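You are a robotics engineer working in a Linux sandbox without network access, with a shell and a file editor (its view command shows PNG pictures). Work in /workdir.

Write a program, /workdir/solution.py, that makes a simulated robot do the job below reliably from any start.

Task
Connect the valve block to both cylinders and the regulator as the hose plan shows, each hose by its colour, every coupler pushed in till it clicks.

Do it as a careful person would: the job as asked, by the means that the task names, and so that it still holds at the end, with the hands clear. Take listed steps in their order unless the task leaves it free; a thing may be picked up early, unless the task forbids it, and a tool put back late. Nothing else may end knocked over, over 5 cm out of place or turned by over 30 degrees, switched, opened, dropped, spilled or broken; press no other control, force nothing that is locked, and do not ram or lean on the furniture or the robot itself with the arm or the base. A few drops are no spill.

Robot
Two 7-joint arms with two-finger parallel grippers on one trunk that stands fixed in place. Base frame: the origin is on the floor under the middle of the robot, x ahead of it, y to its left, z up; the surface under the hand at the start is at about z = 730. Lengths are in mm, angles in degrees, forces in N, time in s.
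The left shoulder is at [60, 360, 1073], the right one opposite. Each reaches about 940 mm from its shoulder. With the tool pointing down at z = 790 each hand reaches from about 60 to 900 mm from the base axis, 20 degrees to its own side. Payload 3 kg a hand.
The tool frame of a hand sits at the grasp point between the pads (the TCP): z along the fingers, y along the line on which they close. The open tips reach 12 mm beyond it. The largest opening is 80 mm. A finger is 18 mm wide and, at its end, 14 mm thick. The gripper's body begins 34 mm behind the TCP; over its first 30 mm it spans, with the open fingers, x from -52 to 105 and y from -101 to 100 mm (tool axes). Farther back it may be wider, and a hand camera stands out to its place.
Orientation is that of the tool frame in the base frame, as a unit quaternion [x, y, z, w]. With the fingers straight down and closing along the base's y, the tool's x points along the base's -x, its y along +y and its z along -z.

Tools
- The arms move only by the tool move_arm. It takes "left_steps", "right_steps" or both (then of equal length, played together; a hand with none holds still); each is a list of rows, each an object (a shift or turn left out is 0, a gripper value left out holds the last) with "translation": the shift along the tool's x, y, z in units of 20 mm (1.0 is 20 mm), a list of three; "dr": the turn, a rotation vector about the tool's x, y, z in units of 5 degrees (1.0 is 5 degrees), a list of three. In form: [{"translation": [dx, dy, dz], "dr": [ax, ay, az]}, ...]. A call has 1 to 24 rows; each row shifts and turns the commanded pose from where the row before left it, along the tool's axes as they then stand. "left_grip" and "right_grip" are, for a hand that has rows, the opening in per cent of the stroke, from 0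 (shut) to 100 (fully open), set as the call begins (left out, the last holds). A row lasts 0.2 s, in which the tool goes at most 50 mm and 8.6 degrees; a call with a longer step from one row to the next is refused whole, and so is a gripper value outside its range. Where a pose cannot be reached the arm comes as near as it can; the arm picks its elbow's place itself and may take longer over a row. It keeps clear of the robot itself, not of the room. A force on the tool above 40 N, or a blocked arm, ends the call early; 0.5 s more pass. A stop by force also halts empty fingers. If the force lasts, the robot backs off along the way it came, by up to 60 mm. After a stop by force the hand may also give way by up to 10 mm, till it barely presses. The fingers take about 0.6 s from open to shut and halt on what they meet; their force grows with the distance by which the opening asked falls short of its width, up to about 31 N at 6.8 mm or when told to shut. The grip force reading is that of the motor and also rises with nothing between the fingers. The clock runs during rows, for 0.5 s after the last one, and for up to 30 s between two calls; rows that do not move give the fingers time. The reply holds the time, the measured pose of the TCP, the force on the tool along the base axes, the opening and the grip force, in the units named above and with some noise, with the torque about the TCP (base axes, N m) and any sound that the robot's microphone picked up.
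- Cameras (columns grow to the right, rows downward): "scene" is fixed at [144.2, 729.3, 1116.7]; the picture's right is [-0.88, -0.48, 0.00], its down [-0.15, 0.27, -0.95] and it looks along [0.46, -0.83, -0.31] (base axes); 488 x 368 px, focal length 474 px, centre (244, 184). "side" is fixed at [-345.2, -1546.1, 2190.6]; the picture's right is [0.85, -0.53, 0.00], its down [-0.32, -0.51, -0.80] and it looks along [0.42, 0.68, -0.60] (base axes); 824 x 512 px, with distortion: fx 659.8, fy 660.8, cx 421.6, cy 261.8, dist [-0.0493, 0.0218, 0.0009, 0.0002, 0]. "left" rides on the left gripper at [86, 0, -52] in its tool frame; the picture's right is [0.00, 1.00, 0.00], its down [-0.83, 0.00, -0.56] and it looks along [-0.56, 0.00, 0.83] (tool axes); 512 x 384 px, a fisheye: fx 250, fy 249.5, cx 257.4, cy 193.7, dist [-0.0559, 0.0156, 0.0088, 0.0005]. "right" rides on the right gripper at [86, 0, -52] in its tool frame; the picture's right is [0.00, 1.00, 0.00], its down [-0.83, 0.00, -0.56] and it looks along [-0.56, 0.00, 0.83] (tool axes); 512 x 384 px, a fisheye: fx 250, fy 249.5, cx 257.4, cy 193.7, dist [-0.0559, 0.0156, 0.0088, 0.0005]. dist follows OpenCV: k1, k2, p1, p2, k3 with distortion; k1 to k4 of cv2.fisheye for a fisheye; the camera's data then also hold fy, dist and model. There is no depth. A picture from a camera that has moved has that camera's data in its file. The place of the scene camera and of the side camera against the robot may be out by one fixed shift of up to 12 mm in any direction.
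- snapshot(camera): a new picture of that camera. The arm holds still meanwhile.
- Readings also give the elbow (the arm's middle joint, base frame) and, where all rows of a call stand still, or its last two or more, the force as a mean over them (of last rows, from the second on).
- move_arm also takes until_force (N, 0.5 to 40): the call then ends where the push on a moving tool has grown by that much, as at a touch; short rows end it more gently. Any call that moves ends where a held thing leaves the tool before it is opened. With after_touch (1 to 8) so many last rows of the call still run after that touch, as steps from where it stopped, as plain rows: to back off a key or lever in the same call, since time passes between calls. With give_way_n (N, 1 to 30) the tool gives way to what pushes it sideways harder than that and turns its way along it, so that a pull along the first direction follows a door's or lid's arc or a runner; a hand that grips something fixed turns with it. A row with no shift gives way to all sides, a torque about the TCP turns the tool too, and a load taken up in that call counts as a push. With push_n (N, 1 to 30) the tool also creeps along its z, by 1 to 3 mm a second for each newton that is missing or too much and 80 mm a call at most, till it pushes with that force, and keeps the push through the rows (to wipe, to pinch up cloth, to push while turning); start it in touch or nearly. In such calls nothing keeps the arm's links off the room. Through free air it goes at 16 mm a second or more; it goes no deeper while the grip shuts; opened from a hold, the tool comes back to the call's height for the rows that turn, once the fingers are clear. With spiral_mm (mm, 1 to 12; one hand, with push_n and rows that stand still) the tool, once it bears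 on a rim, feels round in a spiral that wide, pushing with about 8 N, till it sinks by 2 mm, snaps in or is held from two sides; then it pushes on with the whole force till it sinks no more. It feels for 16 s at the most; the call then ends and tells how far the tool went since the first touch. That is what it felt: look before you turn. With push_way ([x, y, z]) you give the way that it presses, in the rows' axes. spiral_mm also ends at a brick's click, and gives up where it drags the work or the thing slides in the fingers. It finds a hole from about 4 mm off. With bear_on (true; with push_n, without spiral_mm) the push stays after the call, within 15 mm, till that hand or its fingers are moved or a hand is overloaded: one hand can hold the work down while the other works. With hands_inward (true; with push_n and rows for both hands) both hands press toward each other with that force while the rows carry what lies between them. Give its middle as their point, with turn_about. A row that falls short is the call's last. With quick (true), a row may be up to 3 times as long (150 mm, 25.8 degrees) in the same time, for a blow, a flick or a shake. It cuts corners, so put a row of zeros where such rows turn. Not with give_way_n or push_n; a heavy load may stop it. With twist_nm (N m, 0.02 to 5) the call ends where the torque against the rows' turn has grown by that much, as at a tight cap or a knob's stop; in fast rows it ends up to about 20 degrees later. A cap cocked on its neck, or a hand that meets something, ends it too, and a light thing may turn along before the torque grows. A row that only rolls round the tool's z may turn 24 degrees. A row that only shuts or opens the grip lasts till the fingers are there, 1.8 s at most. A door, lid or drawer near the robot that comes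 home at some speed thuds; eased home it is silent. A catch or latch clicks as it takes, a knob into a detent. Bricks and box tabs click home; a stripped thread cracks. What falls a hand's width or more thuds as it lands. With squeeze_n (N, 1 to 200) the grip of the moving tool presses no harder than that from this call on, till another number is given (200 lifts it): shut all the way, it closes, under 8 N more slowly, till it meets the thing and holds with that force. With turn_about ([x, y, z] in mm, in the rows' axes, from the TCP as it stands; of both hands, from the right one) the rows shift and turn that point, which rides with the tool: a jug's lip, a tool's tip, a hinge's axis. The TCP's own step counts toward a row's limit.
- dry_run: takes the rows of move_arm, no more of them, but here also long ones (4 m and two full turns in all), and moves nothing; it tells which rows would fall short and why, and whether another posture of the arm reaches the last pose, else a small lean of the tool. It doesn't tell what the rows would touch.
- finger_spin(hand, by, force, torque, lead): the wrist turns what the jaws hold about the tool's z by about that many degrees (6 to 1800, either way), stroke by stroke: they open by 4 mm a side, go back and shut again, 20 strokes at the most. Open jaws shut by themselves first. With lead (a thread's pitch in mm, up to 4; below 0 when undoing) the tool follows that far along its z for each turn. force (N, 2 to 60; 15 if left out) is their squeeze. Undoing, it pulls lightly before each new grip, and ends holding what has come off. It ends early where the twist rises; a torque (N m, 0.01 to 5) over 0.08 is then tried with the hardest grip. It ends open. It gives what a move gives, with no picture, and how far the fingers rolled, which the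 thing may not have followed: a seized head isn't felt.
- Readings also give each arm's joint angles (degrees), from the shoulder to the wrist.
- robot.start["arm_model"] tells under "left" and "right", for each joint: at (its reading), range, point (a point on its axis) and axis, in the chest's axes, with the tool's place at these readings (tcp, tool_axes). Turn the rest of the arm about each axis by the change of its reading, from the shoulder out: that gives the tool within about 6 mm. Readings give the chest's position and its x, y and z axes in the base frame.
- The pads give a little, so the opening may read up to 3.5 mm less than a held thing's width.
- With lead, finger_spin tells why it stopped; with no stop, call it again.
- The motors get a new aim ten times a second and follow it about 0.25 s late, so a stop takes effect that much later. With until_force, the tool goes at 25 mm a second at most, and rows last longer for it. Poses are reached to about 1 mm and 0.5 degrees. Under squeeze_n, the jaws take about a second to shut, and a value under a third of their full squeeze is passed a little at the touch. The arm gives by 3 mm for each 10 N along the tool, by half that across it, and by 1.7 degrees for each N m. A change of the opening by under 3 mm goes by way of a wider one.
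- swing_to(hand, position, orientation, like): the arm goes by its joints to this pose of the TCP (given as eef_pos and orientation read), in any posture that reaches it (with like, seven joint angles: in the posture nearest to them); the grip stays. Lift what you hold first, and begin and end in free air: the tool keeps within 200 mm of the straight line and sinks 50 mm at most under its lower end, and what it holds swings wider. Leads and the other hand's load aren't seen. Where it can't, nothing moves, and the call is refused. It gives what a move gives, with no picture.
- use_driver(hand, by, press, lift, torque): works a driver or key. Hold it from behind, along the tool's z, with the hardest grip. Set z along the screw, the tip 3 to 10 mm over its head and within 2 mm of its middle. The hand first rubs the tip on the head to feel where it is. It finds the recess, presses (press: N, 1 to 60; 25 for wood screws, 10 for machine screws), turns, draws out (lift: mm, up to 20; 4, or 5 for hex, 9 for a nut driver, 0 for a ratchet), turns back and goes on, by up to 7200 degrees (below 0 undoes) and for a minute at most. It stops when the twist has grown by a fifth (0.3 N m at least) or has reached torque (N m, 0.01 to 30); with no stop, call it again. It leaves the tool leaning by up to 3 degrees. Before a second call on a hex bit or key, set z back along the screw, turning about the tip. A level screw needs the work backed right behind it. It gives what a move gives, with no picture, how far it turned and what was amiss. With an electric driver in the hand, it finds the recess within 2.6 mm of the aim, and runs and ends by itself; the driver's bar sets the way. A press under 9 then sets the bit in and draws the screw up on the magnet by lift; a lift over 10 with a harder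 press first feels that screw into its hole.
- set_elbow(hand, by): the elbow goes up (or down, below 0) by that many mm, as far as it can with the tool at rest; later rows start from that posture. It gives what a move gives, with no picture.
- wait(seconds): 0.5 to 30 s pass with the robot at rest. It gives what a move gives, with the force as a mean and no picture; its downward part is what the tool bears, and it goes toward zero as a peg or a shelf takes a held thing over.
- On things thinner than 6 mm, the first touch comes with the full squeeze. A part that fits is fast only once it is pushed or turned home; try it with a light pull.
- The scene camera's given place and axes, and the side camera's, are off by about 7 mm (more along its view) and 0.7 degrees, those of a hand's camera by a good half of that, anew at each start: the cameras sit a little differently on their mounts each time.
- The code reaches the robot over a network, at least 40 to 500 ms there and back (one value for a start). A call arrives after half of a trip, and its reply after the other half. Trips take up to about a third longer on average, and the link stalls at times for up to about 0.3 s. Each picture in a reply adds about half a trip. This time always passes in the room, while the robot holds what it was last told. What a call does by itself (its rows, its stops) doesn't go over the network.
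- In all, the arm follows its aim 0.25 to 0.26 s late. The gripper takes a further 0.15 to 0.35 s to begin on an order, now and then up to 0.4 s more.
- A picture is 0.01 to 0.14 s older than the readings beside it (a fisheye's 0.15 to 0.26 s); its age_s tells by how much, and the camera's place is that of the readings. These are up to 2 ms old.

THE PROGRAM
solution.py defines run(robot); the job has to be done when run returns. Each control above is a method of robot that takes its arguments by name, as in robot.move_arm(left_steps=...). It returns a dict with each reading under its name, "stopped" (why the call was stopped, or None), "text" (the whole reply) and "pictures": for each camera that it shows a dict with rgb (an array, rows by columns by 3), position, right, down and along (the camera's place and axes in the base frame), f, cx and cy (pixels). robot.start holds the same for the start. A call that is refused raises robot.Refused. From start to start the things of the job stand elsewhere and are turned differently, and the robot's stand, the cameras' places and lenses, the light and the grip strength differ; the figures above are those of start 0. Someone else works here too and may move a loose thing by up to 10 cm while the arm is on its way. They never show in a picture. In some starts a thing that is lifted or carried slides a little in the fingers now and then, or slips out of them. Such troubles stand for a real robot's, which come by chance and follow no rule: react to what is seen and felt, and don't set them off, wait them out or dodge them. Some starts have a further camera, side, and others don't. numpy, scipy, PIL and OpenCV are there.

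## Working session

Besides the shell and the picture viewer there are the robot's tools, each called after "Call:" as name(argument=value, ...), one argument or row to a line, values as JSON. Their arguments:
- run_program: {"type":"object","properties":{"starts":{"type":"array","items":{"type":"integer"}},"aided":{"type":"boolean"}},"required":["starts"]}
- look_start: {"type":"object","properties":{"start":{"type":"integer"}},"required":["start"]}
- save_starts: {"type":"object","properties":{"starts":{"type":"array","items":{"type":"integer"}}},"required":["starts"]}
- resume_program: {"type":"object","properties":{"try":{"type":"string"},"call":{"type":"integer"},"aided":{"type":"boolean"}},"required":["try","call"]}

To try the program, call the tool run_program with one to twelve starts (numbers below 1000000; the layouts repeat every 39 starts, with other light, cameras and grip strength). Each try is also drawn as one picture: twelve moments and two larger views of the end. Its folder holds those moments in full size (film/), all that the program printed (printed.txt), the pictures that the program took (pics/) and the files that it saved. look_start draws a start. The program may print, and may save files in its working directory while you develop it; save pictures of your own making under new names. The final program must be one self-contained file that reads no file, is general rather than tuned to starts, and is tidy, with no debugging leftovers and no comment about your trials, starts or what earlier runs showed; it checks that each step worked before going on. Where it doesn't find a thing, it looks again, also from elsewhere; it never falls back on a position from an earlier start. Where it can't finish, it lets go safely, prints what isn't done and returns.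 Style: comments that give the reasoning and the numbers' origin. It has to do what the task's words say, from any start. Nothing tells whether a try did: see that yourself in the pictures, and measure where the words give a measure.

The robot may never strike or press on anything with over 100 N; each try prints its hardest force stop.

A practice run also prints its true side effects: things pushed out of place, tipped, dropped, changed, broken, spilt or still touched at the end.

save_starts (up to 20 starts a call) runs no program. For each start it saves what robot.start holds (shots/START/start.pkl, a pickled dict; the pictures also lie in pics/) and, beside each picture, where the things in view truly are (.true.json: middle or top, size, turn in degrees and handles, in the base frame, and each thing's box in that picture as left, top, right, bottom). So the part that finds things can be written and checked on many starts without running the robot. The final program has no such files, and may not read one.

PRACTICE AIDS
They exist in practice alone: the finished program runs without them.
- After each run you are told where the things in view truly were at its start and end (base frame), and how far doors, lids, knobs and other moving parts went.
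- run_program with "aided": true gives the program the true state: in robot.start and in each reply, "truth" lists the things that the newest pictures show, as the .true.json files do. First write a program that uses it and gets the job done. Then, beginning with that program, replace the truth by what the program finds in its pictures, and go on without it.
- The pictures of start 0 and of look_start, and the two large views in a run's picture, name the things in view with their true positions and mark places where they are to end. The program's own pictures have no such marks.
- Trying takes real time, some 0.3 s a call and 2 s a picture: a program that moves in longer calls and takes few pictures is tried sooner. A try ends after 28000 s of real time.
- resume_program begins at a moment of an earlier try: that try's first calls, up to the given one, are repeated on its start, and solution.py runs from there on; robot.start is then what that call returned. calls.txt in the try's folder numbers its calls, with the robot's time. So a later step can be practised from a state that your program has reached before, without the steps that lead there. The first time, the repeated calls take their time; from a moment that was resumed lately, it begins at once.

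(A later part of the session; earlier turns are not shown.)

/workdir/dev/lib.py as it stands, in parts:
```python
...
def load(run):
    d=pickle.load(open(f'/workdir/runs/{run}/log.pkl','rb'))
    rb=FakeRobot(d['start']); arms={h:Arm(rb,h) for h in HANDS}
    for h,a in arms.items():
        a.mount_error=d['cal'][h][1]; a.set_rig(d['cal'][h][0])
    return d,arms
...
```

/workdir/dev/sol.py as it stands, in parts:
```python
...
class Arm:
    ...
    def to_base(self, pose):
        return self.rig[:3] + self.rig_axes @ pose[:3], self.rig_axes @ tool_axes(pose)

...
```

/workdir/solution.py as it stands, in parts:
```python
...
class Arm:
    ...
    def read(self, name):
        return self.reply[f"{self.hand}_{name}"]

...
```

Call:
run_program(
  starts=[56,57,58,60,62,63,64,65,68,71,72,74],
)

```text
start 56: the program ran to its end; ended at 1233 s after 588 calls; force stops 0; side effects: none; picture: runs/024_start56/film.png
truly, at the start (base frame, mm): red air hose middle [560.0, -29.0, 734.0]; red coupler middle [560.0, 228.0, 737.0], turned 0.0 degrees; red coupler middle [560.0, -287.0, 737.0], turned 180.0 degrees; yellow air hose middle [447.0, -75.0, 734.0]; yellow coupler middle [448.0, 183.0, 737.0], turned 0.0 degrees; yellow coupler middle [445.0, -332.0, 737.0], turned 180.0 degrees; green air hose middle [683.0, 19.0, 734.0]; green coupler middle [679.0, 276.0, 737.0], turned 1.0 degrees; green coupler middle [686.0, -239.0, 737.0], turned -179.0 degrees; black air hose middle [641.0, -186.0, 734.0]; black coupler middle [662.0, 71.0, 737.0], turned -4.0 degrees; black coupler middle [618.0, -442.0, 737.0], turned 175.0 degrees; blue air hose middle [599.0, -72.0, 734.0]; blue coupler middle [605.0, 185.0, 737.0], turned -1.0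 degrees; blue coupler middle [593.0, -329.0, 737.0], turned 179.0 degrees; hose plan middle [880.0, -90.0, 898.0], turned -90.0 degrees
truly, at the end (base frame, mm): red air hose middle [567.0, 125.0, 752.0]; red coupler middle [699.0, 171.0, 775.0], turned -90.0 degrees; red coupler middle [698.0, 61.0, 774.0], turned -90.0 degrees; yellow air hose middle [572.0, -79.0, 753.0]; yellow coupler middle [698.0, 21.0, 775.0], turned -90.0 degrees; yellow coupler middle [698.0, -189.0, 775.0], turned -90.0 degrees; green air hose middle [588.0, 139.0, 750.0]; green coupler middle [699.0, 291.0, 775.0], turned -90.0 degrees; green coupler middle [698.0, -19.0, 774.0], turned -90.0 degrees; black air hose middle [577.0, -182.0, 752.0]; black coupler middle [698.0, -59.0, 775.0], turned -90.0 degrees; black coupler middle [698.0, -309.0, 775.0], turned -89.0 degrees; blue air hose middle [591.0, -259.0, 757.0]; blue coupler middle [698.0, -99.0, 775.0], turned -90.0 degrees; blue coupler middle [698.0, -424.0, 775.0], turned -90.0 degrees; steel rest block middle [270.0, -820.0, 772.0], turned -90.0 degrees
All ten couplers are home in their ports.

start 57: the program ran to its end; ended at 1153 s after 607 calls; force stops 0; side effects: none; picture: runs/024_start57/film.png
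truly, at the start (base frame, mm): red air hose middle [584.0, 43.0, 735.0]; red coupler middle [631.0, 296.0, 737.0], turned -9.0 degrees; red coupler middle [508.0, -200.0, 738.0], turned 155.0 degrees; yellow air hose middle [452.0, -71.0, 734.0]; yellow coupler middle [475.0, 186.0, 737.0], turned -5.0 degrees; yellow coupler middle [428.0, -327.0, 737.0], turned 175.0 degrees; green air hose middle [654.0, 16.0, 734.0]; green coupler middle [670.0, 273.0, 737.0], turned -4.0 degrees; green coupler middle [638.0, -241.0, 737.0], turned 176.0 degrees; black air hose middle [549.0, -184.0, 734.0]; black coupler middle [509.0, 70.0, 737.0], turned 9.0 degrees; black coupler middle [587.0, -438.0, 737.0], turned -172.0 degrees; blue air hose middle [680.0, -85.0, 734.0]; blue coupler middle [688.0, 173.0, 737.0], turned -2.0 degrees; blue coupler middle [673.0, -342.0, 737.0], turned 178.0 degrees; hose plan middle [892.0, -67.0, 898.0], turned -87.0 degrees
truly, at the end (base frame, mm): red air hose middle [567.0, 125.0, 754.0]; red coupler middle [698.0, 171.0, 775.0], turned -90.0 degrees; red coupler middle [698.0, 61.0, 775.0], turned -90.0 degrees; yellow air hose middle [572.0, -78.0, 753.0]; yellow coupler middle [698.0, 21.0, 775.0], turned -90.0 degrees; yellow coupler middle [698.0, -189.0, 775.0], turned -90.0 degrees; green air hose middle [588.0, 139.0, 751.0]; green coupler middle [698.0, 291.0, 775.0], turned -89.0 degrees; green coupler middle [698.0, -19.0, 775.0], turned -90.0 degrees; black air hose middle [577.0, -180.0, 752.0]; black coupler middle [698.0, -59.0, 775.0], turned -90.0 degrees; black coupler middle [698.0, -309.0, 775.0], turned -90.0 degrees; blue air hose middle [590.0, -260.0, 755.0]; blue coupler middle [698.0, -99.0, 775.0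], turned -90.0 degrees; blue coupler middle [698.0, -424.0, 775.0], turned -90.0 degrees; steel rest block middle [270.0, -820.0, 772.0], turned -90.0 degrees
All ten couplers are home in their ports.

start 58: the program ran to its end; ended at 1229 s after 626 calls; force stops 0; side effects: none; picture: runs/024_start58/film.png
truly, at the start (base frame, mm): red air hose middle [594.0, 51.0, 734.0]; red coupler middle [625.0, 307.0, 737.0], turned -6.0 degrees; red coupler middle [564.0, -205.0, 737.0], turned 175.0 degrees; yellow air hose middle [438.0, -9.0, 734.0]; yellow coupler middle [427.0, 248.0, 737.0], turned 3.0 degrees; yellow coupler middle [450.0, -266.0, 737.0], turned -177.0 degrees; green air hose middle [682.0, -154.0, 734.0]; green coupler middle [679.0, 104.0, 737.0], turned 1.0 degrees; green coupler middle [684.0, -411.0, 737.0], turned -179.0 degrees; black air hose middle [486.0, -77.0, 734.0]; black coupler middle [512.0, 179.0, 737.0], turned -6.0 degrees; black coupler middle [461.0, -333.0, 737.0], turned 174.0 degrees; blue air hose middle [599.0, 52.0, 735.0]; blue coupler middle [537.0, 301.0, 737.0], turned 14.0 degrees; blue coupler middle [666.0, -197.0, 737.0], turned -165.0 degrees
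truly, at the end (base frame, mm): red air hose middle [566.0, 119.0, 753.0]; red coupler middle [699.0, 171.0, 775.0], turned -90.0 degrees; red coupler middle [698.0, 61.0, 775.0], turned -90.0 degrees; yellow air hose middle [572.0, -79.0, 754.0]; yellow coupler middle [698.0, 21.0, 775.0], turned -90.0 degrees; yellow coupler middle [698.0, -189.0, 775.0], turned -90.0 degrees; green air hose middle [588.0, 138.0, 751.0]; green coupler middle [698.0, 291.0, 775.0], turned -90.0 degrees; green coupler middle [698.0, -19.0, 775.0], turned -90.0 degrees; black air hose middle [577.0, -180.0, 752.0]; black coupler middle [698.0, -59.0, 775.0], turned -90.0 degrees; black coupler middle [698.0, -309.0, 775.0], turned -90.0 degrees; blue air hose middle [592.0, -259.0, 752.0]; blue coupler middle [698.0, -99.0, 775.0], turned -90.0 degrees; blue coupler middle [698.0, -424.0, 775.0], turned -91.0 degrees; steel rest block middle [270.0, -820.0, 772.0], turned -90.0 degrees
All ten couplers are home in their ports.

start 60: the program ran to its end; ended at 1268 s after 658 calls; force stops 0; side effects: none; picture: runs/024_start60/film.png
truly, at the start (base frame, mm): red air hose middle [687.0, 40.0, 735.0]; red coupler middle [665.0, 297.0, 737.0], turned 7.0 degrees; red coupler middle [695.0, -217.0, 737.0], turned -179.0 degrees; yellow air hose middle [453.0, -132.0, 734.0]; yellow coupler middle [468.0, 125.0, 737.0], turned -3.0 degrees; yellow coupler middle [439.0, -389.0, 737.0], turned 177.0 degrees; green air hose middle [634.0, -181.0, 734.0]; green coupler middle [624.0, 77.0, 737.0], turned 2.0 degrees; green coupler middle [644.0, -438.0, 737.0], turned -178.0 degrees; black air hose middle [541.0, -249.0, 734.0]; black coupler middle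 [519.0, 7.0, 737.0], turned 5.0 degrees; black coupler middle [564.0, -506.0, 737.0], turned -175.0 degrees; blue air hose middle [668.0, -21.0, 734.0]; blue coupler middle [701.0, 234.0, 737.0], turned -11.0 degrees; blue coupler middle [671.0, -278.0, 737.0], turned -173.0 degrees
truly, at the end (base frame, mm): red air hose middle [567.0, 57.0, 755.0]; red coupler middle [699.0, 121.0, 775.0], turned 90.0 degrees; red coupler middle [698.0, 11.0, 774.0], turned 90.0 degrees; yellow air hose middle [572.0, -126.0, 757.0]; yellow coupler middle [698.0, -29.0, 775.0], turned -90.0 degrees; yellow coupler middle [698.0, -239.0, 775.0], turned -90.0 degrees; green air hose middle [585.0, 88.0, 762.0]; green coupler middle [699.0, 241.0, 775.0], turned -90.0 degrees; green coupler middle [698.0, -69.0, 775.0], turned -91.0 degrees; black air hose middle [577.0, -230.0, 752.0]; black coupler middle [698.0, -109.0, 775.0], turned -90.0 degrees; black coupler middle [698.0, -359.0, 775.0], turned -90.0 degrees; blue air hose middle [592.0, -309.0, 752.0]; blue coupler middle [698.0, -149.0, 775.0], turned -90.0 degrees; blue coupler middle [698.0, -474.0, 775.0], turned -90.0 degrees; steel rest block middle [270.0, -870.0, 772.0], turned -90.0 degrees
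All ten couplers are home in their ports.

start 62: the program ran to its end; ended at 1268 s after 604 calls; force stops 0; side effects: none; picture: runs/024_start62/film.png
truly, at the start (base frame, mm): red air hose middle [614.0, 30.0, 734.0]; red coupler middle [617.0, 287.0, 737.0], turned -2.0 degrees; red coupler middle [613.0, -228.0, 737.0], turned 180.0 degrees; yellow air hose middle [480.0, 35.0, 734.0]; yellow coupler middle [488.0, 292.0, 737.0], turned -1.0 degrees; yellow coupler middle [465.0, -222.0, 737.0], turned 179.0 degrees; green air hose middle [662.0, -114.0, 734.0]; green coupler middle [660.0, 141.0, 737.0], turned -7.0 degrees; green coupler middle [691.0, -369.0, 737.0], turned -175.0 degrees; black air hose middle [487.0, -3.0, 735.0]; black coupler middle [425.0, 247.0, 737.0], turned 17.0 degrees; black coupler middle [552.0, -252.0, 737.0], turned -162.0 degrees; blue air hose middle [665.0, -63.0, 735.0]; blue coupler middle [677.0, 193.0, 737.0], turned 6.0 degrees; blue coupler middle [627.0, -318.0, 737.0], turned 171.0 degrees; hose plan middle [909.0, -83.0, 898.0], turned -89.0 degrees
truly, at the end (base frame, mm): red air hose middle [567.0, 122.0, 756.0]; red coupler middle [699.0, 171.0, 775.0], turned -90.0 degrees; red coupler middle [698.0, 61.0, 775.0], turned -89.0 degrees; yellow air hose middle [572.0, -79.0, 753.0]; yellow coupler middle [698.0, 21.0, 775.0], turned -90.0 degrees; yellow coupler middle [698.0, -189.0, 775.0], turned -90.0 degrees; green air hose middle [588.0, 138.0, 751.0]; green coupler middle [698.0, 291.0, 775.0], turned -89.0 degrees; green coupler middle [698.0, -19.0, 775.0], turned -90.0 degrees; black air hose middle [576.0, -179.0, 756.0]; black coupler middle [698.0, -59.0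, 775.0], turned -90.0 degrees; black coupler middle [698.0, -309.0, 775.0], turned -90.0 degrees; blue air hose middle [592.0, -264.0, 756.0]; blue coupler middle [698.0, -99.0, 775.0], turned 90.0 degrees; blue coupler middle [698.0, -424.0, 775.0], turned 90.0 degrees; steel rest block middle [270.0, -820.0, 772.0], turned -90.0 degrees
All ten couplers are home in their ports.

start 63: the program ran to its end; ended at 1152 s after 584 calls; force stops 0; side effects: none; picture: runs/024_start63/film.png
truly, at the start (base frame, mm): red air hose middle [560.0, -29.0, 734.0]; red coupler middle [560.0, 229.0, 737.0], turned 0.0 degrees; red coupler middle [560.0, -287.0, 737.0], turned -180.0 degrees; yellow air hose middle [477.0, 7.0, 734.0]; yellow coupler middle [485.0, 265.0, 737.0], turned -2.0 degrees; yellow coupler middle [469.0, -250.0, 737.0], turned 178.0 degrees; green air hose middle [656.0, -22.0, 734.0]; green coupler middle [643.0, 235.0, 737.0], turned 3.0 degrees; green coupler middle [681.0, -278.0, 737.0], turned -171.0 degrees; black air hose middle [498.0, -93.0, 734.0]; black coupler middle [509.0, 165.0, 737.0], turned -2.0 degrees; black coupler middle [487.0, -350.0, 737.0], turned 178.0 degrees; blue air hose middle [633.0, -122.0, 734.0]; blue coupler middle [595.0, 133.0, 737.0], turned 9.0 degrees; blue coupler middle [671.0, -376.0, 737.0], turned -169.0 degrees; hose plan middle [897.0, 3.0, 898.0], turned -88.0 degrees
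truly, at the end (base frame, mm): red air hose middle [567.0, 125.0, 754.0]; red coupler middle [698.0, 171.0, 775.0], turned -90.0 degrees; red coupler middle [698.0, 61.0, 775.0], turned -90.0 degrees; yellow air hose middle [572.0, -79.0, 753.0]; yellow coupler middle [698.0, 21.0, 775.0], turned -90.0 degrees; yellow coupler middle [698.0, -189.0, 775.0], turned -90.0 degrees; green air hose middle [589.0, 139.0, 751.0]; green coupler middle [698.0, 291.0, 775.0], turned -90.0 degrees; green coupler middle [698.0, -19.0, 775.0], turned -90.0 degrees; black air hose middle [577.0, -180.0, 752.0]; black coupler middle [698.0, -59.0, 775.0], turned -90.0 degrees; black coupler middle [698.0, -309.0, 775.0], turned -90.0 degrees; blue air hose middle [592.0, -264.0, 757.0]; blue coupler middle [698.0, -99.0, 775.0], turned 90.0 degrees; blue coupler middle [698.0, -424.0, 775.0], turned 90.0 degrees; steel rest block middle [270.0, -820.0, 772.0], turned -90.0 degrees
All ten couplers are home in their ports.

start 64: the program ran to its end; ended at 1054 s after 570 calls; force stops 0; side effects: none; picture: runs/024_start64/film.png
truly, at the start (base frame, mm): red air hose middle [575.0, -138.0, 734.0]; red coupler middle [562.0, 119.0, 737.0], turned 3.0 degrees; red coupler middle [588.0, -396.0, 737.0], turned -177.0 degrees; yellow air hose middle [489.0, -165.0, 735.0]; yellow coupler middle [441.0, 85.0, 738.0], turned 22.0 degrees; yellow coupler middle [479.0, -420.0, 737.0], turned 171.0 degrees; green air hose middle [675.0, 46.0, 734.0]; green coupler middle [673.0, 303.0, 737.0], turned 1.0 degrees; green coupler middle [678.0, -212.0, 737.0], turned -179.0 degrees; black air hose middle [489.0, 39.0, 734.0]; black coupler middle [533.0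, 292.0, 737.0], turned -3.0 degrees; black coupler middle [419.0, -209.0, 737.0], turned 164.0 degrees; blue air hose middle [617.0, -38.0, 734.0]; blue coupler middle [577.0, 216.0, 737.0], turned 9.0 degrees; blue coupler middle [657.0, -292.0, 737.0], turned -171.0 degrees; hose plan middle [902.0, -167.0, 898.0], turned -89.0 degrees
truly, at the end (base frame, mm): red air hose middle [567.0, 125.0, 754.0]; red coupler middle [698.0, 171.0, 775.0], turned -90.0 degrees; red coupler middle [698.0, 61.0, 775.0], turned -90.0 degrees; yellow air hose middle [572.0, -78.0, 754.0]; yellow coupler middle [698.0, 21.0, 775.0], turned -90.0 degrees; yellow coupler middle [698.0, -189.0, 775.0], turned -90.0 degrees; green air hose middle [589.0, 137.0, 754.0]; green coupler middle [699.0, 291.0, 775.0], turned -90.0 degrees; green coupler middle [698.0, -19.0, 775.0], turned -89.0 degrees; black air hose middle [577.0, -180.0, 752.0]; black coupler middle [698.0, -59.0, 775.0], turned -90.0 degrees; black coupler middle [698.0, -309.0, 775.0], turned -91.0 degrees; blue air hose middle [592.0, -259.0, 753.0]; blue coupler middle [698.0, -99.0, 775.0], turned -90.0 degrees; blue coupler middle [698.0, -424.0, 775.0], turned -91.0 degrees; steel rest block middle [270.0, -820.0, 772.0], turned -90.0 degrees
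All ten couplers are home in their ports.

start 65: the program ran to its end; ended at 1093 s after 584 calls; force stops 0; side effects: none; picture: runs/024_start65/film.png
truly, at the start (base frame, mm): red air hose middle [607.0, 51.0, 735.0]; red coupler middle [558.0, 303.0, 738.0], turned -171.0 degrees; red coupler middle [688.0, -191.0, 738.0], turned 25.0 degrees; yellow air hose middle [453.0, -82.0, 734.0]; yellow coupler middle [467.0, 175.0, 737.0], turned -3.0 degrees; yellow coupler middle [440.0, -340.0, 737.0], turned 177.0 degrees; green air hose middle [645.0, -117.0, 734.0]; green coupler middle [673.0, 139.0, 737.0], turned -2.0 degrees; green coupler middle [606.0, -371.0, 737.0], turned 173.0 degrees; black air hose middle [511.0, -22.0, 734.0]; black coupler middle [511.0, 236.0, 737.0], turned 0.0 degrees; black coupler middle [512.0, -279.0, 737.0], turned -180.0 degrees; blue air hose middle [594.0, -18.0, 738.0]; blue coupler middle [652.0, 229.0, 737.0], turned -22.0 degrees; blue coupler middle [590.0, -274.0, 737.0], turned -178.0 degrees; hose plan middle [894.0, -105.0, 898.0], turned -86.0 degrees
truly, at the end (base frame, mm): red air hose middle [567.0, 111.0, 758.0]; red coupler middle [698.0, 171.0, 775.0], turned 90.0 degrees; red coupler middle [699.0, 61.0, 775.0], turned 90.0 degrees; yellow air hose middle [572.0, -79.0, 753.0]; yellow coupler middle [698.0, 21.0, 775.0], turned -90.0 degrees; yellow coupler middle [698.0, -189.0, 775.0], turned -90.0 degrees; green air hose middle [589.0, 139.0, 751.0]; green coupler middle [698.0, 291.0, 775.0], turned -90.0 degrees; green coupler middle [698.0, -19.0, 775.0], turned -90.0 degrees; black air hose middle [577.0, -180.0, 752.0]; black coupler middle [698.0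, -59.0, 775.0], turned -90.0 degrees; black coupler middle [698.0, -309.0, 775.0], turned -90.0 degrees; blue air hose middle [594.0, -260.0, 754.0]; blue coupler middle [698.0, -99.0, 775.0], turned -90.0 degrees; blue coupler middle [698.0, -424.0, 775.0], turned -91.0 degrees; steel rest block middle [270.0, -820.0, 772.0], turned -90.0 degrees
All ten couplers are home in their ports.

start 68: the program ran to its end; ended at 1288 s after 616 calls; force stops 0; side effects: none; picture: runs/024_start68/film.png
truly, at the start (base frame, mm): red air hose middle [616.0, 74.0, 736.0]; red coupler middle [542.0, 319.0, 737.0], turned 10.0 degrees; red coupler middle [694.0, -170.0, 738.0], turned -167.0 degrees; yellow air hose middle [502.0, -195.0, 734.0]; yellow coupler middle [462.0, 59.0, 737.0], turned 9.0 degrees; yellow coupler middle [541.0, -450.0, 737.0], turned -171.0 degrees; green air hose middle [649.0, -20.0, 734.0]; green coupler middle [632.0, 237.0, 737.0], turned 4.0 degrees; green coupler middle [665.0, -277.0, 738.0], turned -173.0 degrees; black air hose middle [553.0, -140.0, 734.0]; black coupler middle [521.0, 115.0, 737.0], turned 7.0 degrees; black coupler middle [585.0, -396.0, 737.0], turned -173.0 degrees; blue air hose middle [670.0, -116.0, 734.0]; blue coupler middle [693.0, 141.0, 737.0], turned -5.0 degrees; blue coupler middle [647.0, -372.0, 737.0], turned 177.0 degrees
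truly, at the end (base frame, mm): red air hose middle [567.0, 125.0, 754.0]; red coupler middle [699.0, 171.0, 775.0], turned -90.0 degrees; red coupler middle [699.0, 61.0, 775.0], turned -90.0 degrees; yellow air hose middle [572.0, -77.0, 754.0]; yellow coupler middle [698.0, 21.0, 775.0], turned -90.0 degrees; yellow coupler middle [698.0, -189.0, 775.0], turned -90.0 degrees; green air hose middle [589.0, 135.0, 756.0]; green coupler middle [699.0, 291.0, 775.0], turned 90.0 degrees; green coupler middle [698.0, -19.0, 775.0], turned 90.0 degrees; black air hose middle [577.0, -180.0, 752.0]; black coupler middle [698.0, -59.0, 775.0], turned -90.0 degrees; black coupler middle [698.0, -309.0, 775.0], turned -90.0 degrees; blue air hose middle [592.0, -259.0, 752.0]; blue coupler middle [698.0, -99.0, 775.0], turned -90.0 degrees; blue coupler middle [698.0, -424.0, 775.0], turned -90.0 degrees; steel rest block middle [270.0, -820.0, 772.0], turned -90.0 degrees
All ten couplers are home in their ports.

start 71: the program ran to its end; ended at 1118 s after 567 calls; force stops 0; side effects: none; picture: runs/024_start71/film.png
truly, at the start (base frame, mm): red air hose middle [568.0, -123.0, 734.0]; red coupler middle [563.0, 134.0, 737.0], turned 1.0 degrees; red coupler middle [574.0, -380.0, 737.0], turned -179.0 degrees; yellow air hose middle [451.0, -122.0, 734.0]; yellow coupler middle [467.0, 135.0, 737.0], turned -4.0 degrees; yellow coupler middle [435.0, -379.0, 737.0], turned 176.0 degrees; green air hose middle [668.0, -128.0, 734.0]; green coupler middle [692.0, 129.0, 737.0], turned -5.0 degrees; green coupler middle [644.0, -384.0, 737.0], turned 175.0 degrees; black air hose middle [525.0, -26.0, 734.0]; black coupler middle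 [534.0, 231.0, 737.0], turned -2.0 degrees; black coupler middle [516.0, -284.0, 737.0], turned 178.0 degrees; blue air hose middle [607.0, 42.0, 734.0]; blue coupler middle [602.0, 299.0, 737.0], turned 1.0 degrees; blue coupler middle [613.0, -216.0, 737.0], turned -179.0 degrees; hose plan middle [894.0, -31.0, 898.0], turned -89.0 degrees
truly, at the end (base frame, mm): red air hose middle [567.0, 127.0, 754.0]; red coupler middle [698.0, 171.0, 775.0], turned -90.0 degrees; red coupler middle [698.0, 61.0, 775.0], turned -90.0 degrees; yellow air hose middle [572.0, -79.0, 753.0]; yellow coupler middle [698.0, 21.0, 775.0], turned -90.0 degrees; yellow coupler middle [698.0, -189.0, 775.0], turned -90.0 degrees; green air hose middle [588.0, 139.0, 751.0]; green coupler middle [699.0, 291.0, 775.0], turned -90.0 degrees; green coupler middle [698.0, -19.0, 775.0], turned -90.0 degrees; black air hose middle [577.0, -179.0, 752.0]; black coupler middle [698.0, -59.0, 775.0], turned -90.0 degrees; black coupler middle [698.0, -309.0, 775.0], turned -91.0 degrees; blue air hose middle [591.0, -259.0, 753.0]; blue coupler middle [698.0, -99.0, 775.0], turned -90.0 degrees; blue coupler middle [698.0, -424.0, 774.0], turned -89.0 degrees; steel rest block middle [270.0, -820.0, 772.0], turned -90.0 degrees
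All ten couplers are home in their ports.

start 72: the program ran to its end; ended at 1594 s after 718 calls; force stops 0; side effects: none; picture: runs/024_start72/film.png
truly, at the start (base frame, mm): red air hose middle [676.0, 81.0, 739.0]; red coupler middle [620.0, 332.0, 737.0], turned -166.0 degrees; red coupler middle [702.0, -175.0, 738.0], turned -3.0 degrees; yellow air hose middle [480.0, -157.0, 734.0]; yellow coupler middle [426.0, 94.0, 737.0], turned 10.0 degrees; yellow coupler middle [540.0, -407.0, 737.0], turned -168.0 degrees; green air hose middle [669.0, -121.0, 738.0]; green coupler middle [701.0, 134.0, 738.0], turned 3.0 degrees; green coupler middle [628.0, -376.0, 737.0], turned 173.0 degrees; black air hose middle [491.0, -122.0, 735.0]; black coupler middle [515.0, 134.0, 737.0], turned -5.0 degrees; black coupler middle [460.0, -378.0, 737.0], turned 171.0 degrees; blue air hose middle [681.0, -69.0, 737.0]; blue coupler middle [672.0, 189.0, 739.0], turned 171.0 degrees; blue coupler middle [699.0, -326.0, 737.0], turned 3.0 degrees; hose plan middle [906.0, -105.0, 898.0], turned -89.0 degrees
truly, at the end (base frame, mm): red air hose middle [567.0, 108.0, 756.0]; red coupler middle [698.0, 171.0, 775.0], turned 91.0 degrees; red coupler middle [698.0, 61.0, 775.0], turned 90.0 degrees; yellow air hose middle [573.0, -75.0, 758.0]; yellow coupler middle [698.0, 21.0, 775.0], turned -90.0 degrees; yellow coupler middle [698.0, -189.0, 775.0], turned -90.0 degrees; green air hose middle [586.0, 134.0, 765.0]; green coupler middle [699.0, 291.0, 775.0], turned 90.0 degrees; green coupler middle [698.0, -19.0, 775.0], turned 90.0 degrees; black air hose middle [576.0, -178.0, 756.0]; black coupler middle [698.0, -59.0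, 775.0], turned -90.0 degrees; black coupler middle [698.0, -309.0, 775.0], turned -90.0 degrees; blue air hose middle [593.0, -263.0, 756.0]; blue coupler middle [698.0, -99.0, 775.0], turned 90.0 degrees; blue coupler middle [698.0, -424.0, 775.0], turned 90.0 degrees; steel rest block middle [270.0, -820.0, 772.0], turned -90.0 degrees
shift red: the arm was stopped
All ten couplers are home in their ports.

start 74: the program ran to its end; ended at 1430 s after 745 calls; force stops 1, the hardest at 40 N; side effects: none; picture: runs/024_start74/film.png
truly, at the start (base frame, mm): red air hose middle [650.0, -67.0, 734.0]; red coupler middle [608.0, 187.0, 737.0], turned 6.0 degrees; red coupler middle [693.0, -320.0, 737.0], turned -173.0 degrees; yellow air hose middle [461.0, -168.0, 734.0]; yellow coupler middle [443.0, 89.0, 737.0], turned 4.0 degrees; yellow coupler middle [480.0, -425.0, 737.0], turned -176.0 degrees; green air hose middle [639.0, -183.0, 735.0]; green coupler middle [675.0, 69.0, 738.0], turned -16.0 degrees; green coupler middle [660.0, -438.0, 737.0], turned -168.0 degrees; black air hose middle [514.0, -141.0, 734.0]; black coupler middle [510.0, 117.0, 737.0], turned 1.0 degrees; black coupler middle [519.0, -398.0, 737.0], turned -179.0 degrees; blue air hose middle [578.0, -180.0, 734.0]; blue coupler middle [591.0, 78.0, 737.0], turned -2.0 degrees; blue coupler middle [563.0, -437.0, 737.0], turned 177.0 degrees; hose plan middle [887.0, -128.0, 898.0], turned -87.0 degrees
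truly, at the end (base frame, mm): red air hose middle [567.0, 21.0, 752.0]; red coupler middle [698.0, 71.0, 775.0], turned -90.0 degrees; red coupler middle [698.0, -39.0, 775.0], turned -90.0 degrees; yellow air hose middle [572.0, -177.0, 754.0]; yellow coupler middle [698.0, -79.0, 775.0], turned -90.0 degrees; yellow coupler middle [698.0, -289.0, 775.0], turned -90.0 degrees; green air hose middle [587.0, 39.0, 760.0]; green coupler middle [698.0, 191.0, 775.0], turned -90.0 degrees; green coupler middle [698.0, -119.0, 774.0], turned -92.0 degrees; black air hose middle [577.0, -280.0, 751.0]; black coupler middle [698.0, -159.0, 775.0], turned -90.0 degrees; black coupler middle [698.0, -409.0, 775.0], turned -90.0 degrees; blue air hose middle [592.0, -359.0, 752.0]; blue coupler middle [698.0, -199.0, 775.0], turned -90.0 degrees; blue coupler middle [698.0, -524.0, 775.0], turned -90.0 degrees
shift black: the way down is blocked
shift black: the way down is blocked
plug black: the way down is blocked
All ten couplers are home in their ports.
```

```bash
cd /workdir; grep -l "way down is blocked" runs/01[789]*/printed.txt runs/02*/printed.txt; grep -h "out of reach" runs/01[9]*/detail.txt runs/02*/detail.txt | cut -c1-420 | head -12; grep -c "out of reach" runs/01[9]*/detail.txt runs/02*/detail.txt | grep -v ":0"
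```

```text
runs/018_start8/printed.txt
runs/018_start9/printed.txt
runs/019_start25/printed.txt
runs/019_start27/printed.txt
runs/021_start46/printed.txt
runs/021_start51/printed.txt
runs/024_start74/printed.txt
     86.2 l 4 {} None [-394.3, 270.3, 64.9, -74.2, -11.6, 0.3] F [0.1, -0.1, 0.5] w 22.1 j [57, 2, -60, 173, -51, 12, -27] left hand out of reach, approached as far as the arm can: row 2 (row 2: the arm would meet the robot's body; short by 15.0 mm and 0.0 degrees) | left joints allow a turn about the tool's z of: [180.0, -70.0] | stops so far: 1 | stopped in row 3 (left hand): the arm was blocked (arm near the robot
     1117.6 r 5 {} None [-373.1, -265.9, 81.6, 71.1, -0.1, -0.1] F [0.5, 0.1, 0.3] w 17.2 j [86, -4, -80, 174, -31, 8, -35] right hand out of reach, approached as far as the arm can: row 3 (row 3: joint 4 at its end (1 is at the shoulder); short by 7.0 mm and 0.0 degrees) | right joints allow a turn about the tool's z of: [150.0, 0.0]
     233.8 r 4 {} None [-362.4, -286.8, 75.7, 89.8, 0.1, -0.2] F [0.1, -0.2, -1.1] w 21.9 j [-43, 2, 50, 174, -15, 5, -69] right hand out of reach, approached as far as the arm can: row 2 (row 2: joint 4 at its end (1 is at the shoulder); short by 17.0 mm and 0.0 degrees) | right joints allow a turn about the tool's z of: [190.0, -20.0]
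     84.4 r 4 {} None [-393.6, -258.7, 94.0, 66.9, -12.0, -0.1] F [0.2, 0.5, 0.5] w 21.9 j [46, -13, -58, 174, -57, 28, -24] right hand out of reach, approached as far as the arm can: row 3 (row 3: the arm would meet the robot's body; short by 26.0 mm and 0.0 degrees) | right joints allow a turn about the tool's z of: [140.0, 0.0]
     184.8 r 4 {} None [-365.5, -298.8, 65.3, 71.1, -0.1, -0.2] F [0.4, -0.4, -0.1] w 21.5 j [-33, 6, 29, 172, -42, 4, -33] right hand out of reach, approached as far as the arm can: row 2 (row 2: the arm would meet the robot's body; short by 28.0 mm and 0.0 degrees) | right joints allow a turn about the tool's z of: [170.0, 0.0]
     195.4 l 4 {} None [-365.3, 217.9, 73.6, -72.1, 0.1, 0.1] F [0.2, -0.6, 0.5] w 21.6 j [-28, 2, 36, 174, -14, 5, -51] left hand out of reach, approached as far as the arm can: row 2 (row 2: joint 4 at its end (1 is at the shoulder); short by 23.0 mm and 0.0 degrees) | left joints allow a turn about the tool's z of: [70.0, -170.0]
     147.5 r 4 {} None [-406.5, -340.4, 69.5, 62.6, -12.2, 0.0] F [1.1, 0.9, -0.6] w 15.7 j [76, -3, -70, 174, -43, 19, -14] right hand out of reach, approached as far as the arm can: row 3 (row 3: joint 4 at its end (1 is at the shoulder); short by 14.0 mm and 0.0 degrees) | right joints allow a turn about the tool's z of: [130.0, 0.0]
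     148.6 r 11 {'until_force': 5} None [-406.6, -340.7, 69.5, 62.6, -12.2, 0.0] F [-0.2, 0.6, -0.5] w 15.7 j [76, -3, -70, 174, -43, 19, -14] right hand out of reach, approached as far as the arm can: row 1 (row 1: the arm would meet the robot's body; short by 4.0 mm and 0.0 degrees) | right joints allow a turn about the tool's z of: [130.0, 0.0]
     151.7 r 3 {} None [-406.6, -340.6, 69.5, 62.6, -12.2, 0.0] F [0.4, 0.7, -0.1] w 21.5 j [76, -3, -70, 174, -43, 19, -14] right hand out of reach, approached as far as the arm can: row 1 (row 1: the arm would meet the robot's body; short by 8.0 mm and 0.0 degrees) | right joints allow a turn about the tool's z of: [130.0, 0.0]
     152.8 r 3 {} None [-406.6, -340.6, 69.5, 62.6, -12.2, 0.0] F [0.1, -0.1, -0.1] w 21.5 j [76, -3, -70, 174, -43, 19, -14] right hand out of reach, approached as far as the arm can: row 1 (row 1: the arm would meet the robot's body; short by 27.0 mm and 0.0 degrees) | right joints allow a turn about the tool's z of: [130.0, 0.0]
     123.0 r 4 {} None [-405.8, -341.8, 69.8, 63.0, -12.1, 0.3] F [0.2, -0.2, 0.0] w 15.6 j [73, -2, -67, 174, -41, 19, -16] right hand out of reach, approached as far as the arm can: row 3 (row 3: joint 4 at its end (1 is at the shoulder); short by 13.0 mm and 0.0 degrees) | right joints allow a turn about the tool's z of: [130.0, -20.0]
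     123.8 r 11 {'until_force': 5} None [-406.0, -342.2, 68.7, 62.9, -12.1, 0.3] F [1.3, 0.6, 0.1] w 15.6 j [73, -2, -67, 174, -40, 18, -17] right hand out of reach, approached as far as the arm can: row 1 (row 1: joint 4 at its end (1 is at the shoulder); short by 4.0 mm and 0.0 degrees) | right joints allow a turn about the tool's z of: [130.0, 0.0]
runs/019_start13/detail.txt:1
runs/019_start25/detail.txt:1
runs/019_start26/detail.txt:1
runs/020_start38/detail.txt:1
runs/020_start78/detail.txt:1
runs/020_start83/detail.txt:1
runs/023_start118/detail.txt:4
runs/023_start79/detail.txt:4
```

View /workdir/runs/024_start74/film.png

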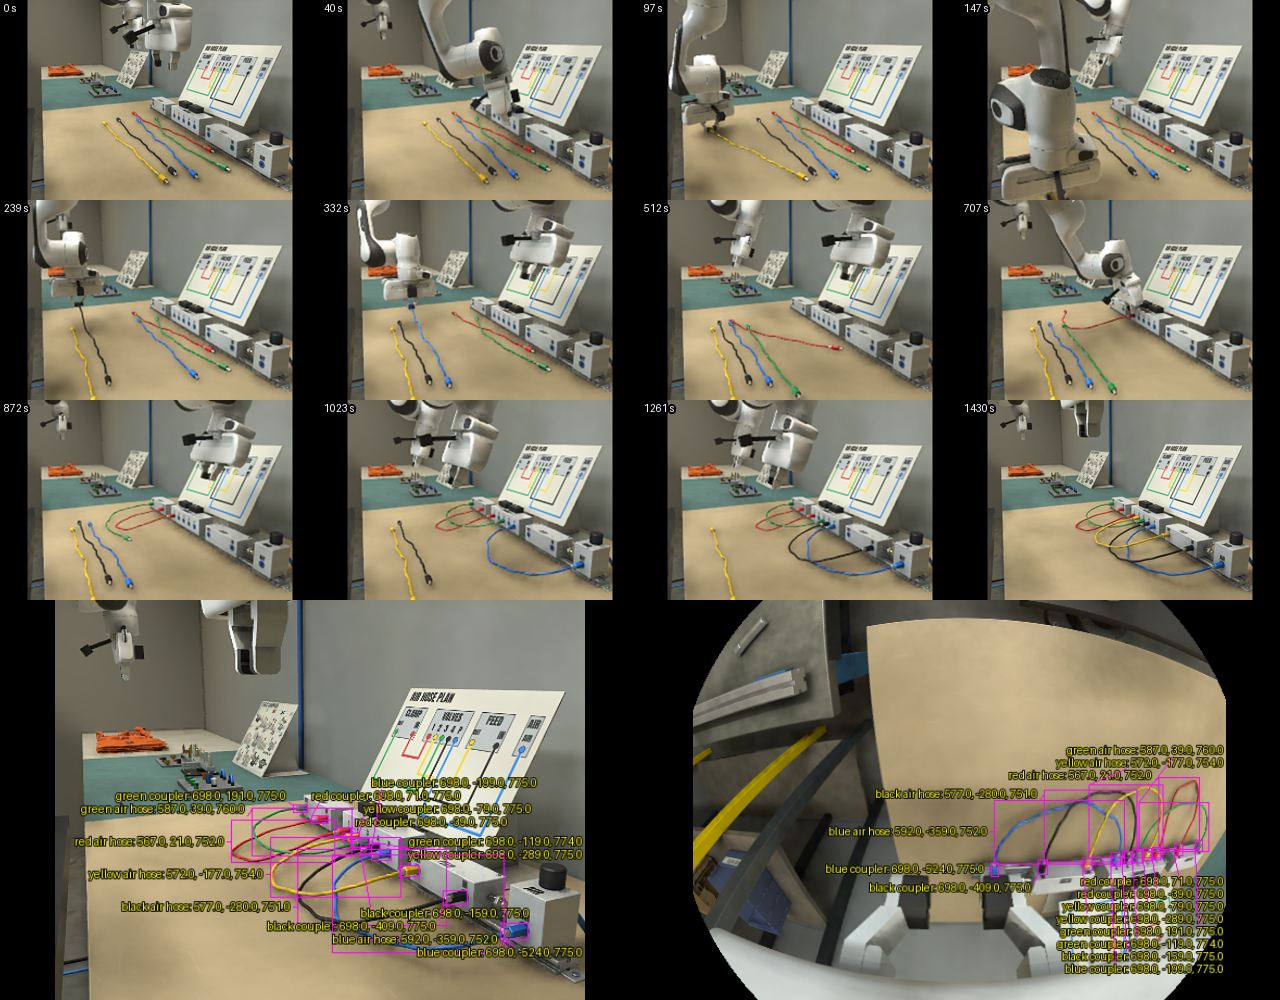

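```bash
cd /workdir/dev; cat > reach.py <<'E'
from pics import *
import re
R=[]
for path in sorted(glob.glob('/workdir/runs/01[789]_*')+glob.glob('/workdir/runs/02[03]*')):
    run=path.split('/')[-1]; d,arms=load(run); cur=None; done=True
    for l in open(path+'/detail.txt'):
        if l.startswith('STEP'):
            s=l.split(); ps=[np.array(eval(x),float) for x in re.findall(r'\[[^\]]*\]',l)]; a=arms[s[4]]
            def dist(p):
                pl,ax=a.to_base(p); return np.hypot(*(pl-250*ax[:,2]-a.shoulder)[:2])
            ds=[dist(p) for p in ps]; k=int(np.argmin(ds))
            cur=dict(run=run,n=s[1],kind=s[2],d=min(ds),far=max(ds),k=k,pose=ps[k],bad=0,hand=s[4],j3=0); R.append(cur); done=False
        elif l.startswith('  plan'): done=True
        elif cur and not done:
            if 'out of reach' in l or 'arm was blocked' in l: cur['bad']+=1
for lo,hi in ((0,275),(275,285),(285,290),(290,295),(295,300),(300,310),(310,330),(330,999)):
    S=[r for r in R if lo<=r['d']<hi]; print(lo,hi,len(S),sum(r['bad']>0 for r in S))
for r in sorted(R,key=lambda r:r['d']):
    if r['d']<300 or r['bad']: print(r['run'],r['n'],r['kind'],r['hand'],round(r['d']),r['k'],r['pose'].astype(int).tolist(),'BAD'*(r['bad']>0))
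print(np.sort([round(r['far']) for r in R])[-30:])
E
python reach.py
```

```text
0 275 7 0
275 285 17 6
285 290 24 3
290 295 7 1
295 300 11 0
300 310 8 0
310 330 42 0
330 999 1007 4
023_start69 3 shift right 268 1 [-410, -301, 14, 76, -12, 0] 
020_start98 18 plug right 268 0 [-405, -387, 13, -92, -3, 0] 
023_start108 2 shift right 269 1 [-410, -301, 14, 75, -12, 0] 
020_start29 23 plug right 269 0 [-394, -412, 13, -92, -3, 0] 
020_start30 0 shift right 269 1 [-410, -300, 14, 75, -12, 0] 
018_start9 24 shift right 272 0 [-378, -299, 12, 61, 0, 0] 
020_start29 0 shift right 275 1 [-395, -424, 14, 74, 12, 0] 
017_start49 1 shift right 275 1 [-410, -447, 14, 76, 12, 0] 
019_start13 0 shift left 275 1 [-395, 270, 14, -74, -12, 0] BAD
020_start38 0 shift right 276 1 [-395, -260, 14, 67, -12, 0] BAD
020_start98 0 shift right 277 1 [-410, -400, 14, 74, 12, 0] 
018_start4 0 shift right 278 1 [-395, -349, 14, 67, -12, 0] BAD
023_start118 1 shift right 278 1 [-410, -348, 14, 63, -12, 0] BAD
023_start79 1 shift right 279 1 [-410, -348, 14, 63, -12, 0] BAD
019_start16 0 shift right 279 1 [-395, -427, 14, 77, 12, 0] 
020_start38 18 plug right 280 0 [-391, -302, 14, -109, 15, 0] 
019_start25 1 shift right 280 1 [-410, -435, 14, 90, 12, 0] 
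017_start21 1 shift right 281 1 [-410, -388, 14, 89, 12, 0] 
019_start12 0 shift right 281 1 [-410, -388, 12, -103, 0, 0] 
018_start8 36 shift right 282 0 [-368, -258, 12, 21, 0, 0] BAD
020_start35 1 shift right 283 1 [-410, -337, 14, 90, 12, 0] 
019_start18 3 shift left 284 1 [-365, 365, 12, -90, 0, 0] 
018_start4 2 shift right 285 1 [-365, -330, 12, 80, 0, 0] 
019_start24 3 shift right 285 1 [-365, -349, 12, 90, 0, 0] 
023_start69 6 shift right 285 1 [-365, -323, 12, 90, 0, 0] 
018_start11 3 shift right 285 1 [-365, -332, 12, 90, 0, 0] 
020_start92 2 shift left 285 1 [-365, 256, 12, -64, 0, 0] 
019_start19 3 shift right 285 1 [-365, -326, 12, 90, 0, 0] 
019_start12 2 shift right 286 1 [-365, -262, 12, 73, 0, 0] 
020_start29 2 shift right 286 1 [-365, -359, 12, 70, 0, 0] 
020_start41 2 shift right 286 1 [-365, -324, 12, 81, 0, 0] 
020_start35 2 shift right 286 1 [-365, -258, 12, 71, 0, 0] 
017_start40 2 shift right 286 1 [-365, -370, 12, 68, 0, 0] 
020_start36 2 shift right 286 1 [-365, -314, 12, 67, 0, 0] 
020_start98 2 shift right 286 1 [-365, -269, 12, 76, 0, 0] 
020_start17 3 shift right 286 1 [-365, -312, 12, 90, 0, 0] 
019_start25 21 shift right 287 0 [-373, -264, 12, 71, 0, 0] BAD
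020_start78 2 shift right 287 1 [-365, -303, 12, 71, 0, 0] BAD
019_start17 3 shift right 288 1 [-365, -310, 12, 90, 0, 0] 
023_start45 4 shift left 288 1 [-365, 337, 12, -90, 0, 0] 
018_start6 3 shift right 288 1 [-365, -386, 12, 90, 0, 0] 
023_start84 4 shift left 288 1 [-365, 336, 12, -90, 0, 0] 
019_start18 19 plug left 289 0 [-366, 395, 14, 91, 15, 0] 
019_start13 2 shift right 289 1 [-365, -392, 12, 80, 0, 0] 
020_start32 3 shift right 289 1 [-365, -293, 12, 90, 0, 0] 
019_start25 2 shift left 289 1 [-365, 326, 12, -82, 0, 0] 
020_start38 2 shift right 289 1 [-365, -189, 12, 80, 0, 0] 
019_start26 3 shift right 290 1 [-365, -287, 12, 90, 0, 0] BAD
020_start83 2 shift left 292 1 [-365, 218, 12, -72, 0, 0] BAD
019_start24 17 plug right 292 0 [-365, -343, 14, -90, 15, 0] 
018_start9 25 plug right 293 0 [-382, -287, 14, -106, 15, 0] 
017_start37 2 shift right 294 1 [-410, -284, 12, 90, 0, 0] 
020_start41 22 plug left 294 0 [-409, 276, 14, 90, 15, 0] 
017_start23 2 shift left 294 1 [-365, 305, 12, -77, 0, 0] 
017_start37 0 shift right 295 1 [-410, -290, 12, 78, 0, 0] 
019_start27 2 shift right 295 1 [-365, -318, 12, 71, 0, 0] 
019_start16 2 shift right 295 1 [-365, -262, 12, 70, 0, 0] 
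018_start4 19 shift right 296 0 [-354, -325, 12, 64, 0, 0] 
018_start8 23 plug right 296 0 [-365, -383, 14, -91, 15, 0] 
020_start30 2 shift left 297 1 [-365, 295, 12, -78, 0, 0] 
023_start108 4 shift left 298 1 [-365, 294, 12, -78, 0, 0] 
019_start19 17 plug right 298 0 [-365, -321, 14, -91, 15, 0] 
017_start67 3 shift right 299 1 [-365, -430, 12, -90, 0, 0] 
018_start7 2 shift right 299 1 [-365, -332, 12, 75, 0, 0] 
023_start69 18 plug right 299 0 [-384, -376, 14, -120, 15, 0] 
019_start12 19 plug right 299 0 [-359, -246, 14, -92, 15, 0] 
018_start9 16 plug right 390 0 [-263, -267, 14, -84, 15, 0] BAD
018_start9 1 shift left 740 1 [-410, -324, 14, -90, 12, 0] BAD
018_start8 31 shift left 750 0 [-404, -230, 12, -121, 0, 0] BAD
018_start7 26 shift left 751 0 [-418, -235, 12, -129, 0, 0] BAD
[748 749 749 750 750 750 750 751 751 751 752 752 752 752 753 754 755 755
 758 758 760 763 764 764 770 771 772 773 775 775]
```

```bash
cd /workdir && cmp solution.py old/sol_final2.py && echo same && wc -l solution.py && python3 -c "import ast;ast.parse(open('solution.py').read());print('parses')" && grep -nE "open\(|truth|imwrite|np\.save|pickle|DEBUG|debug" solution.py; ls runs | tail -20
```

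```text
same
1297 solution.py
parses
021_start55
021_start70
023_start108
023_start118
023_start45
023_start69
023_start79
023_start84
024_start56
024_start57
024_start58
024_start60
024_start62
024_start63
024_start64
024_start65
024_start68
024_start71
024_start72
024_start74
```

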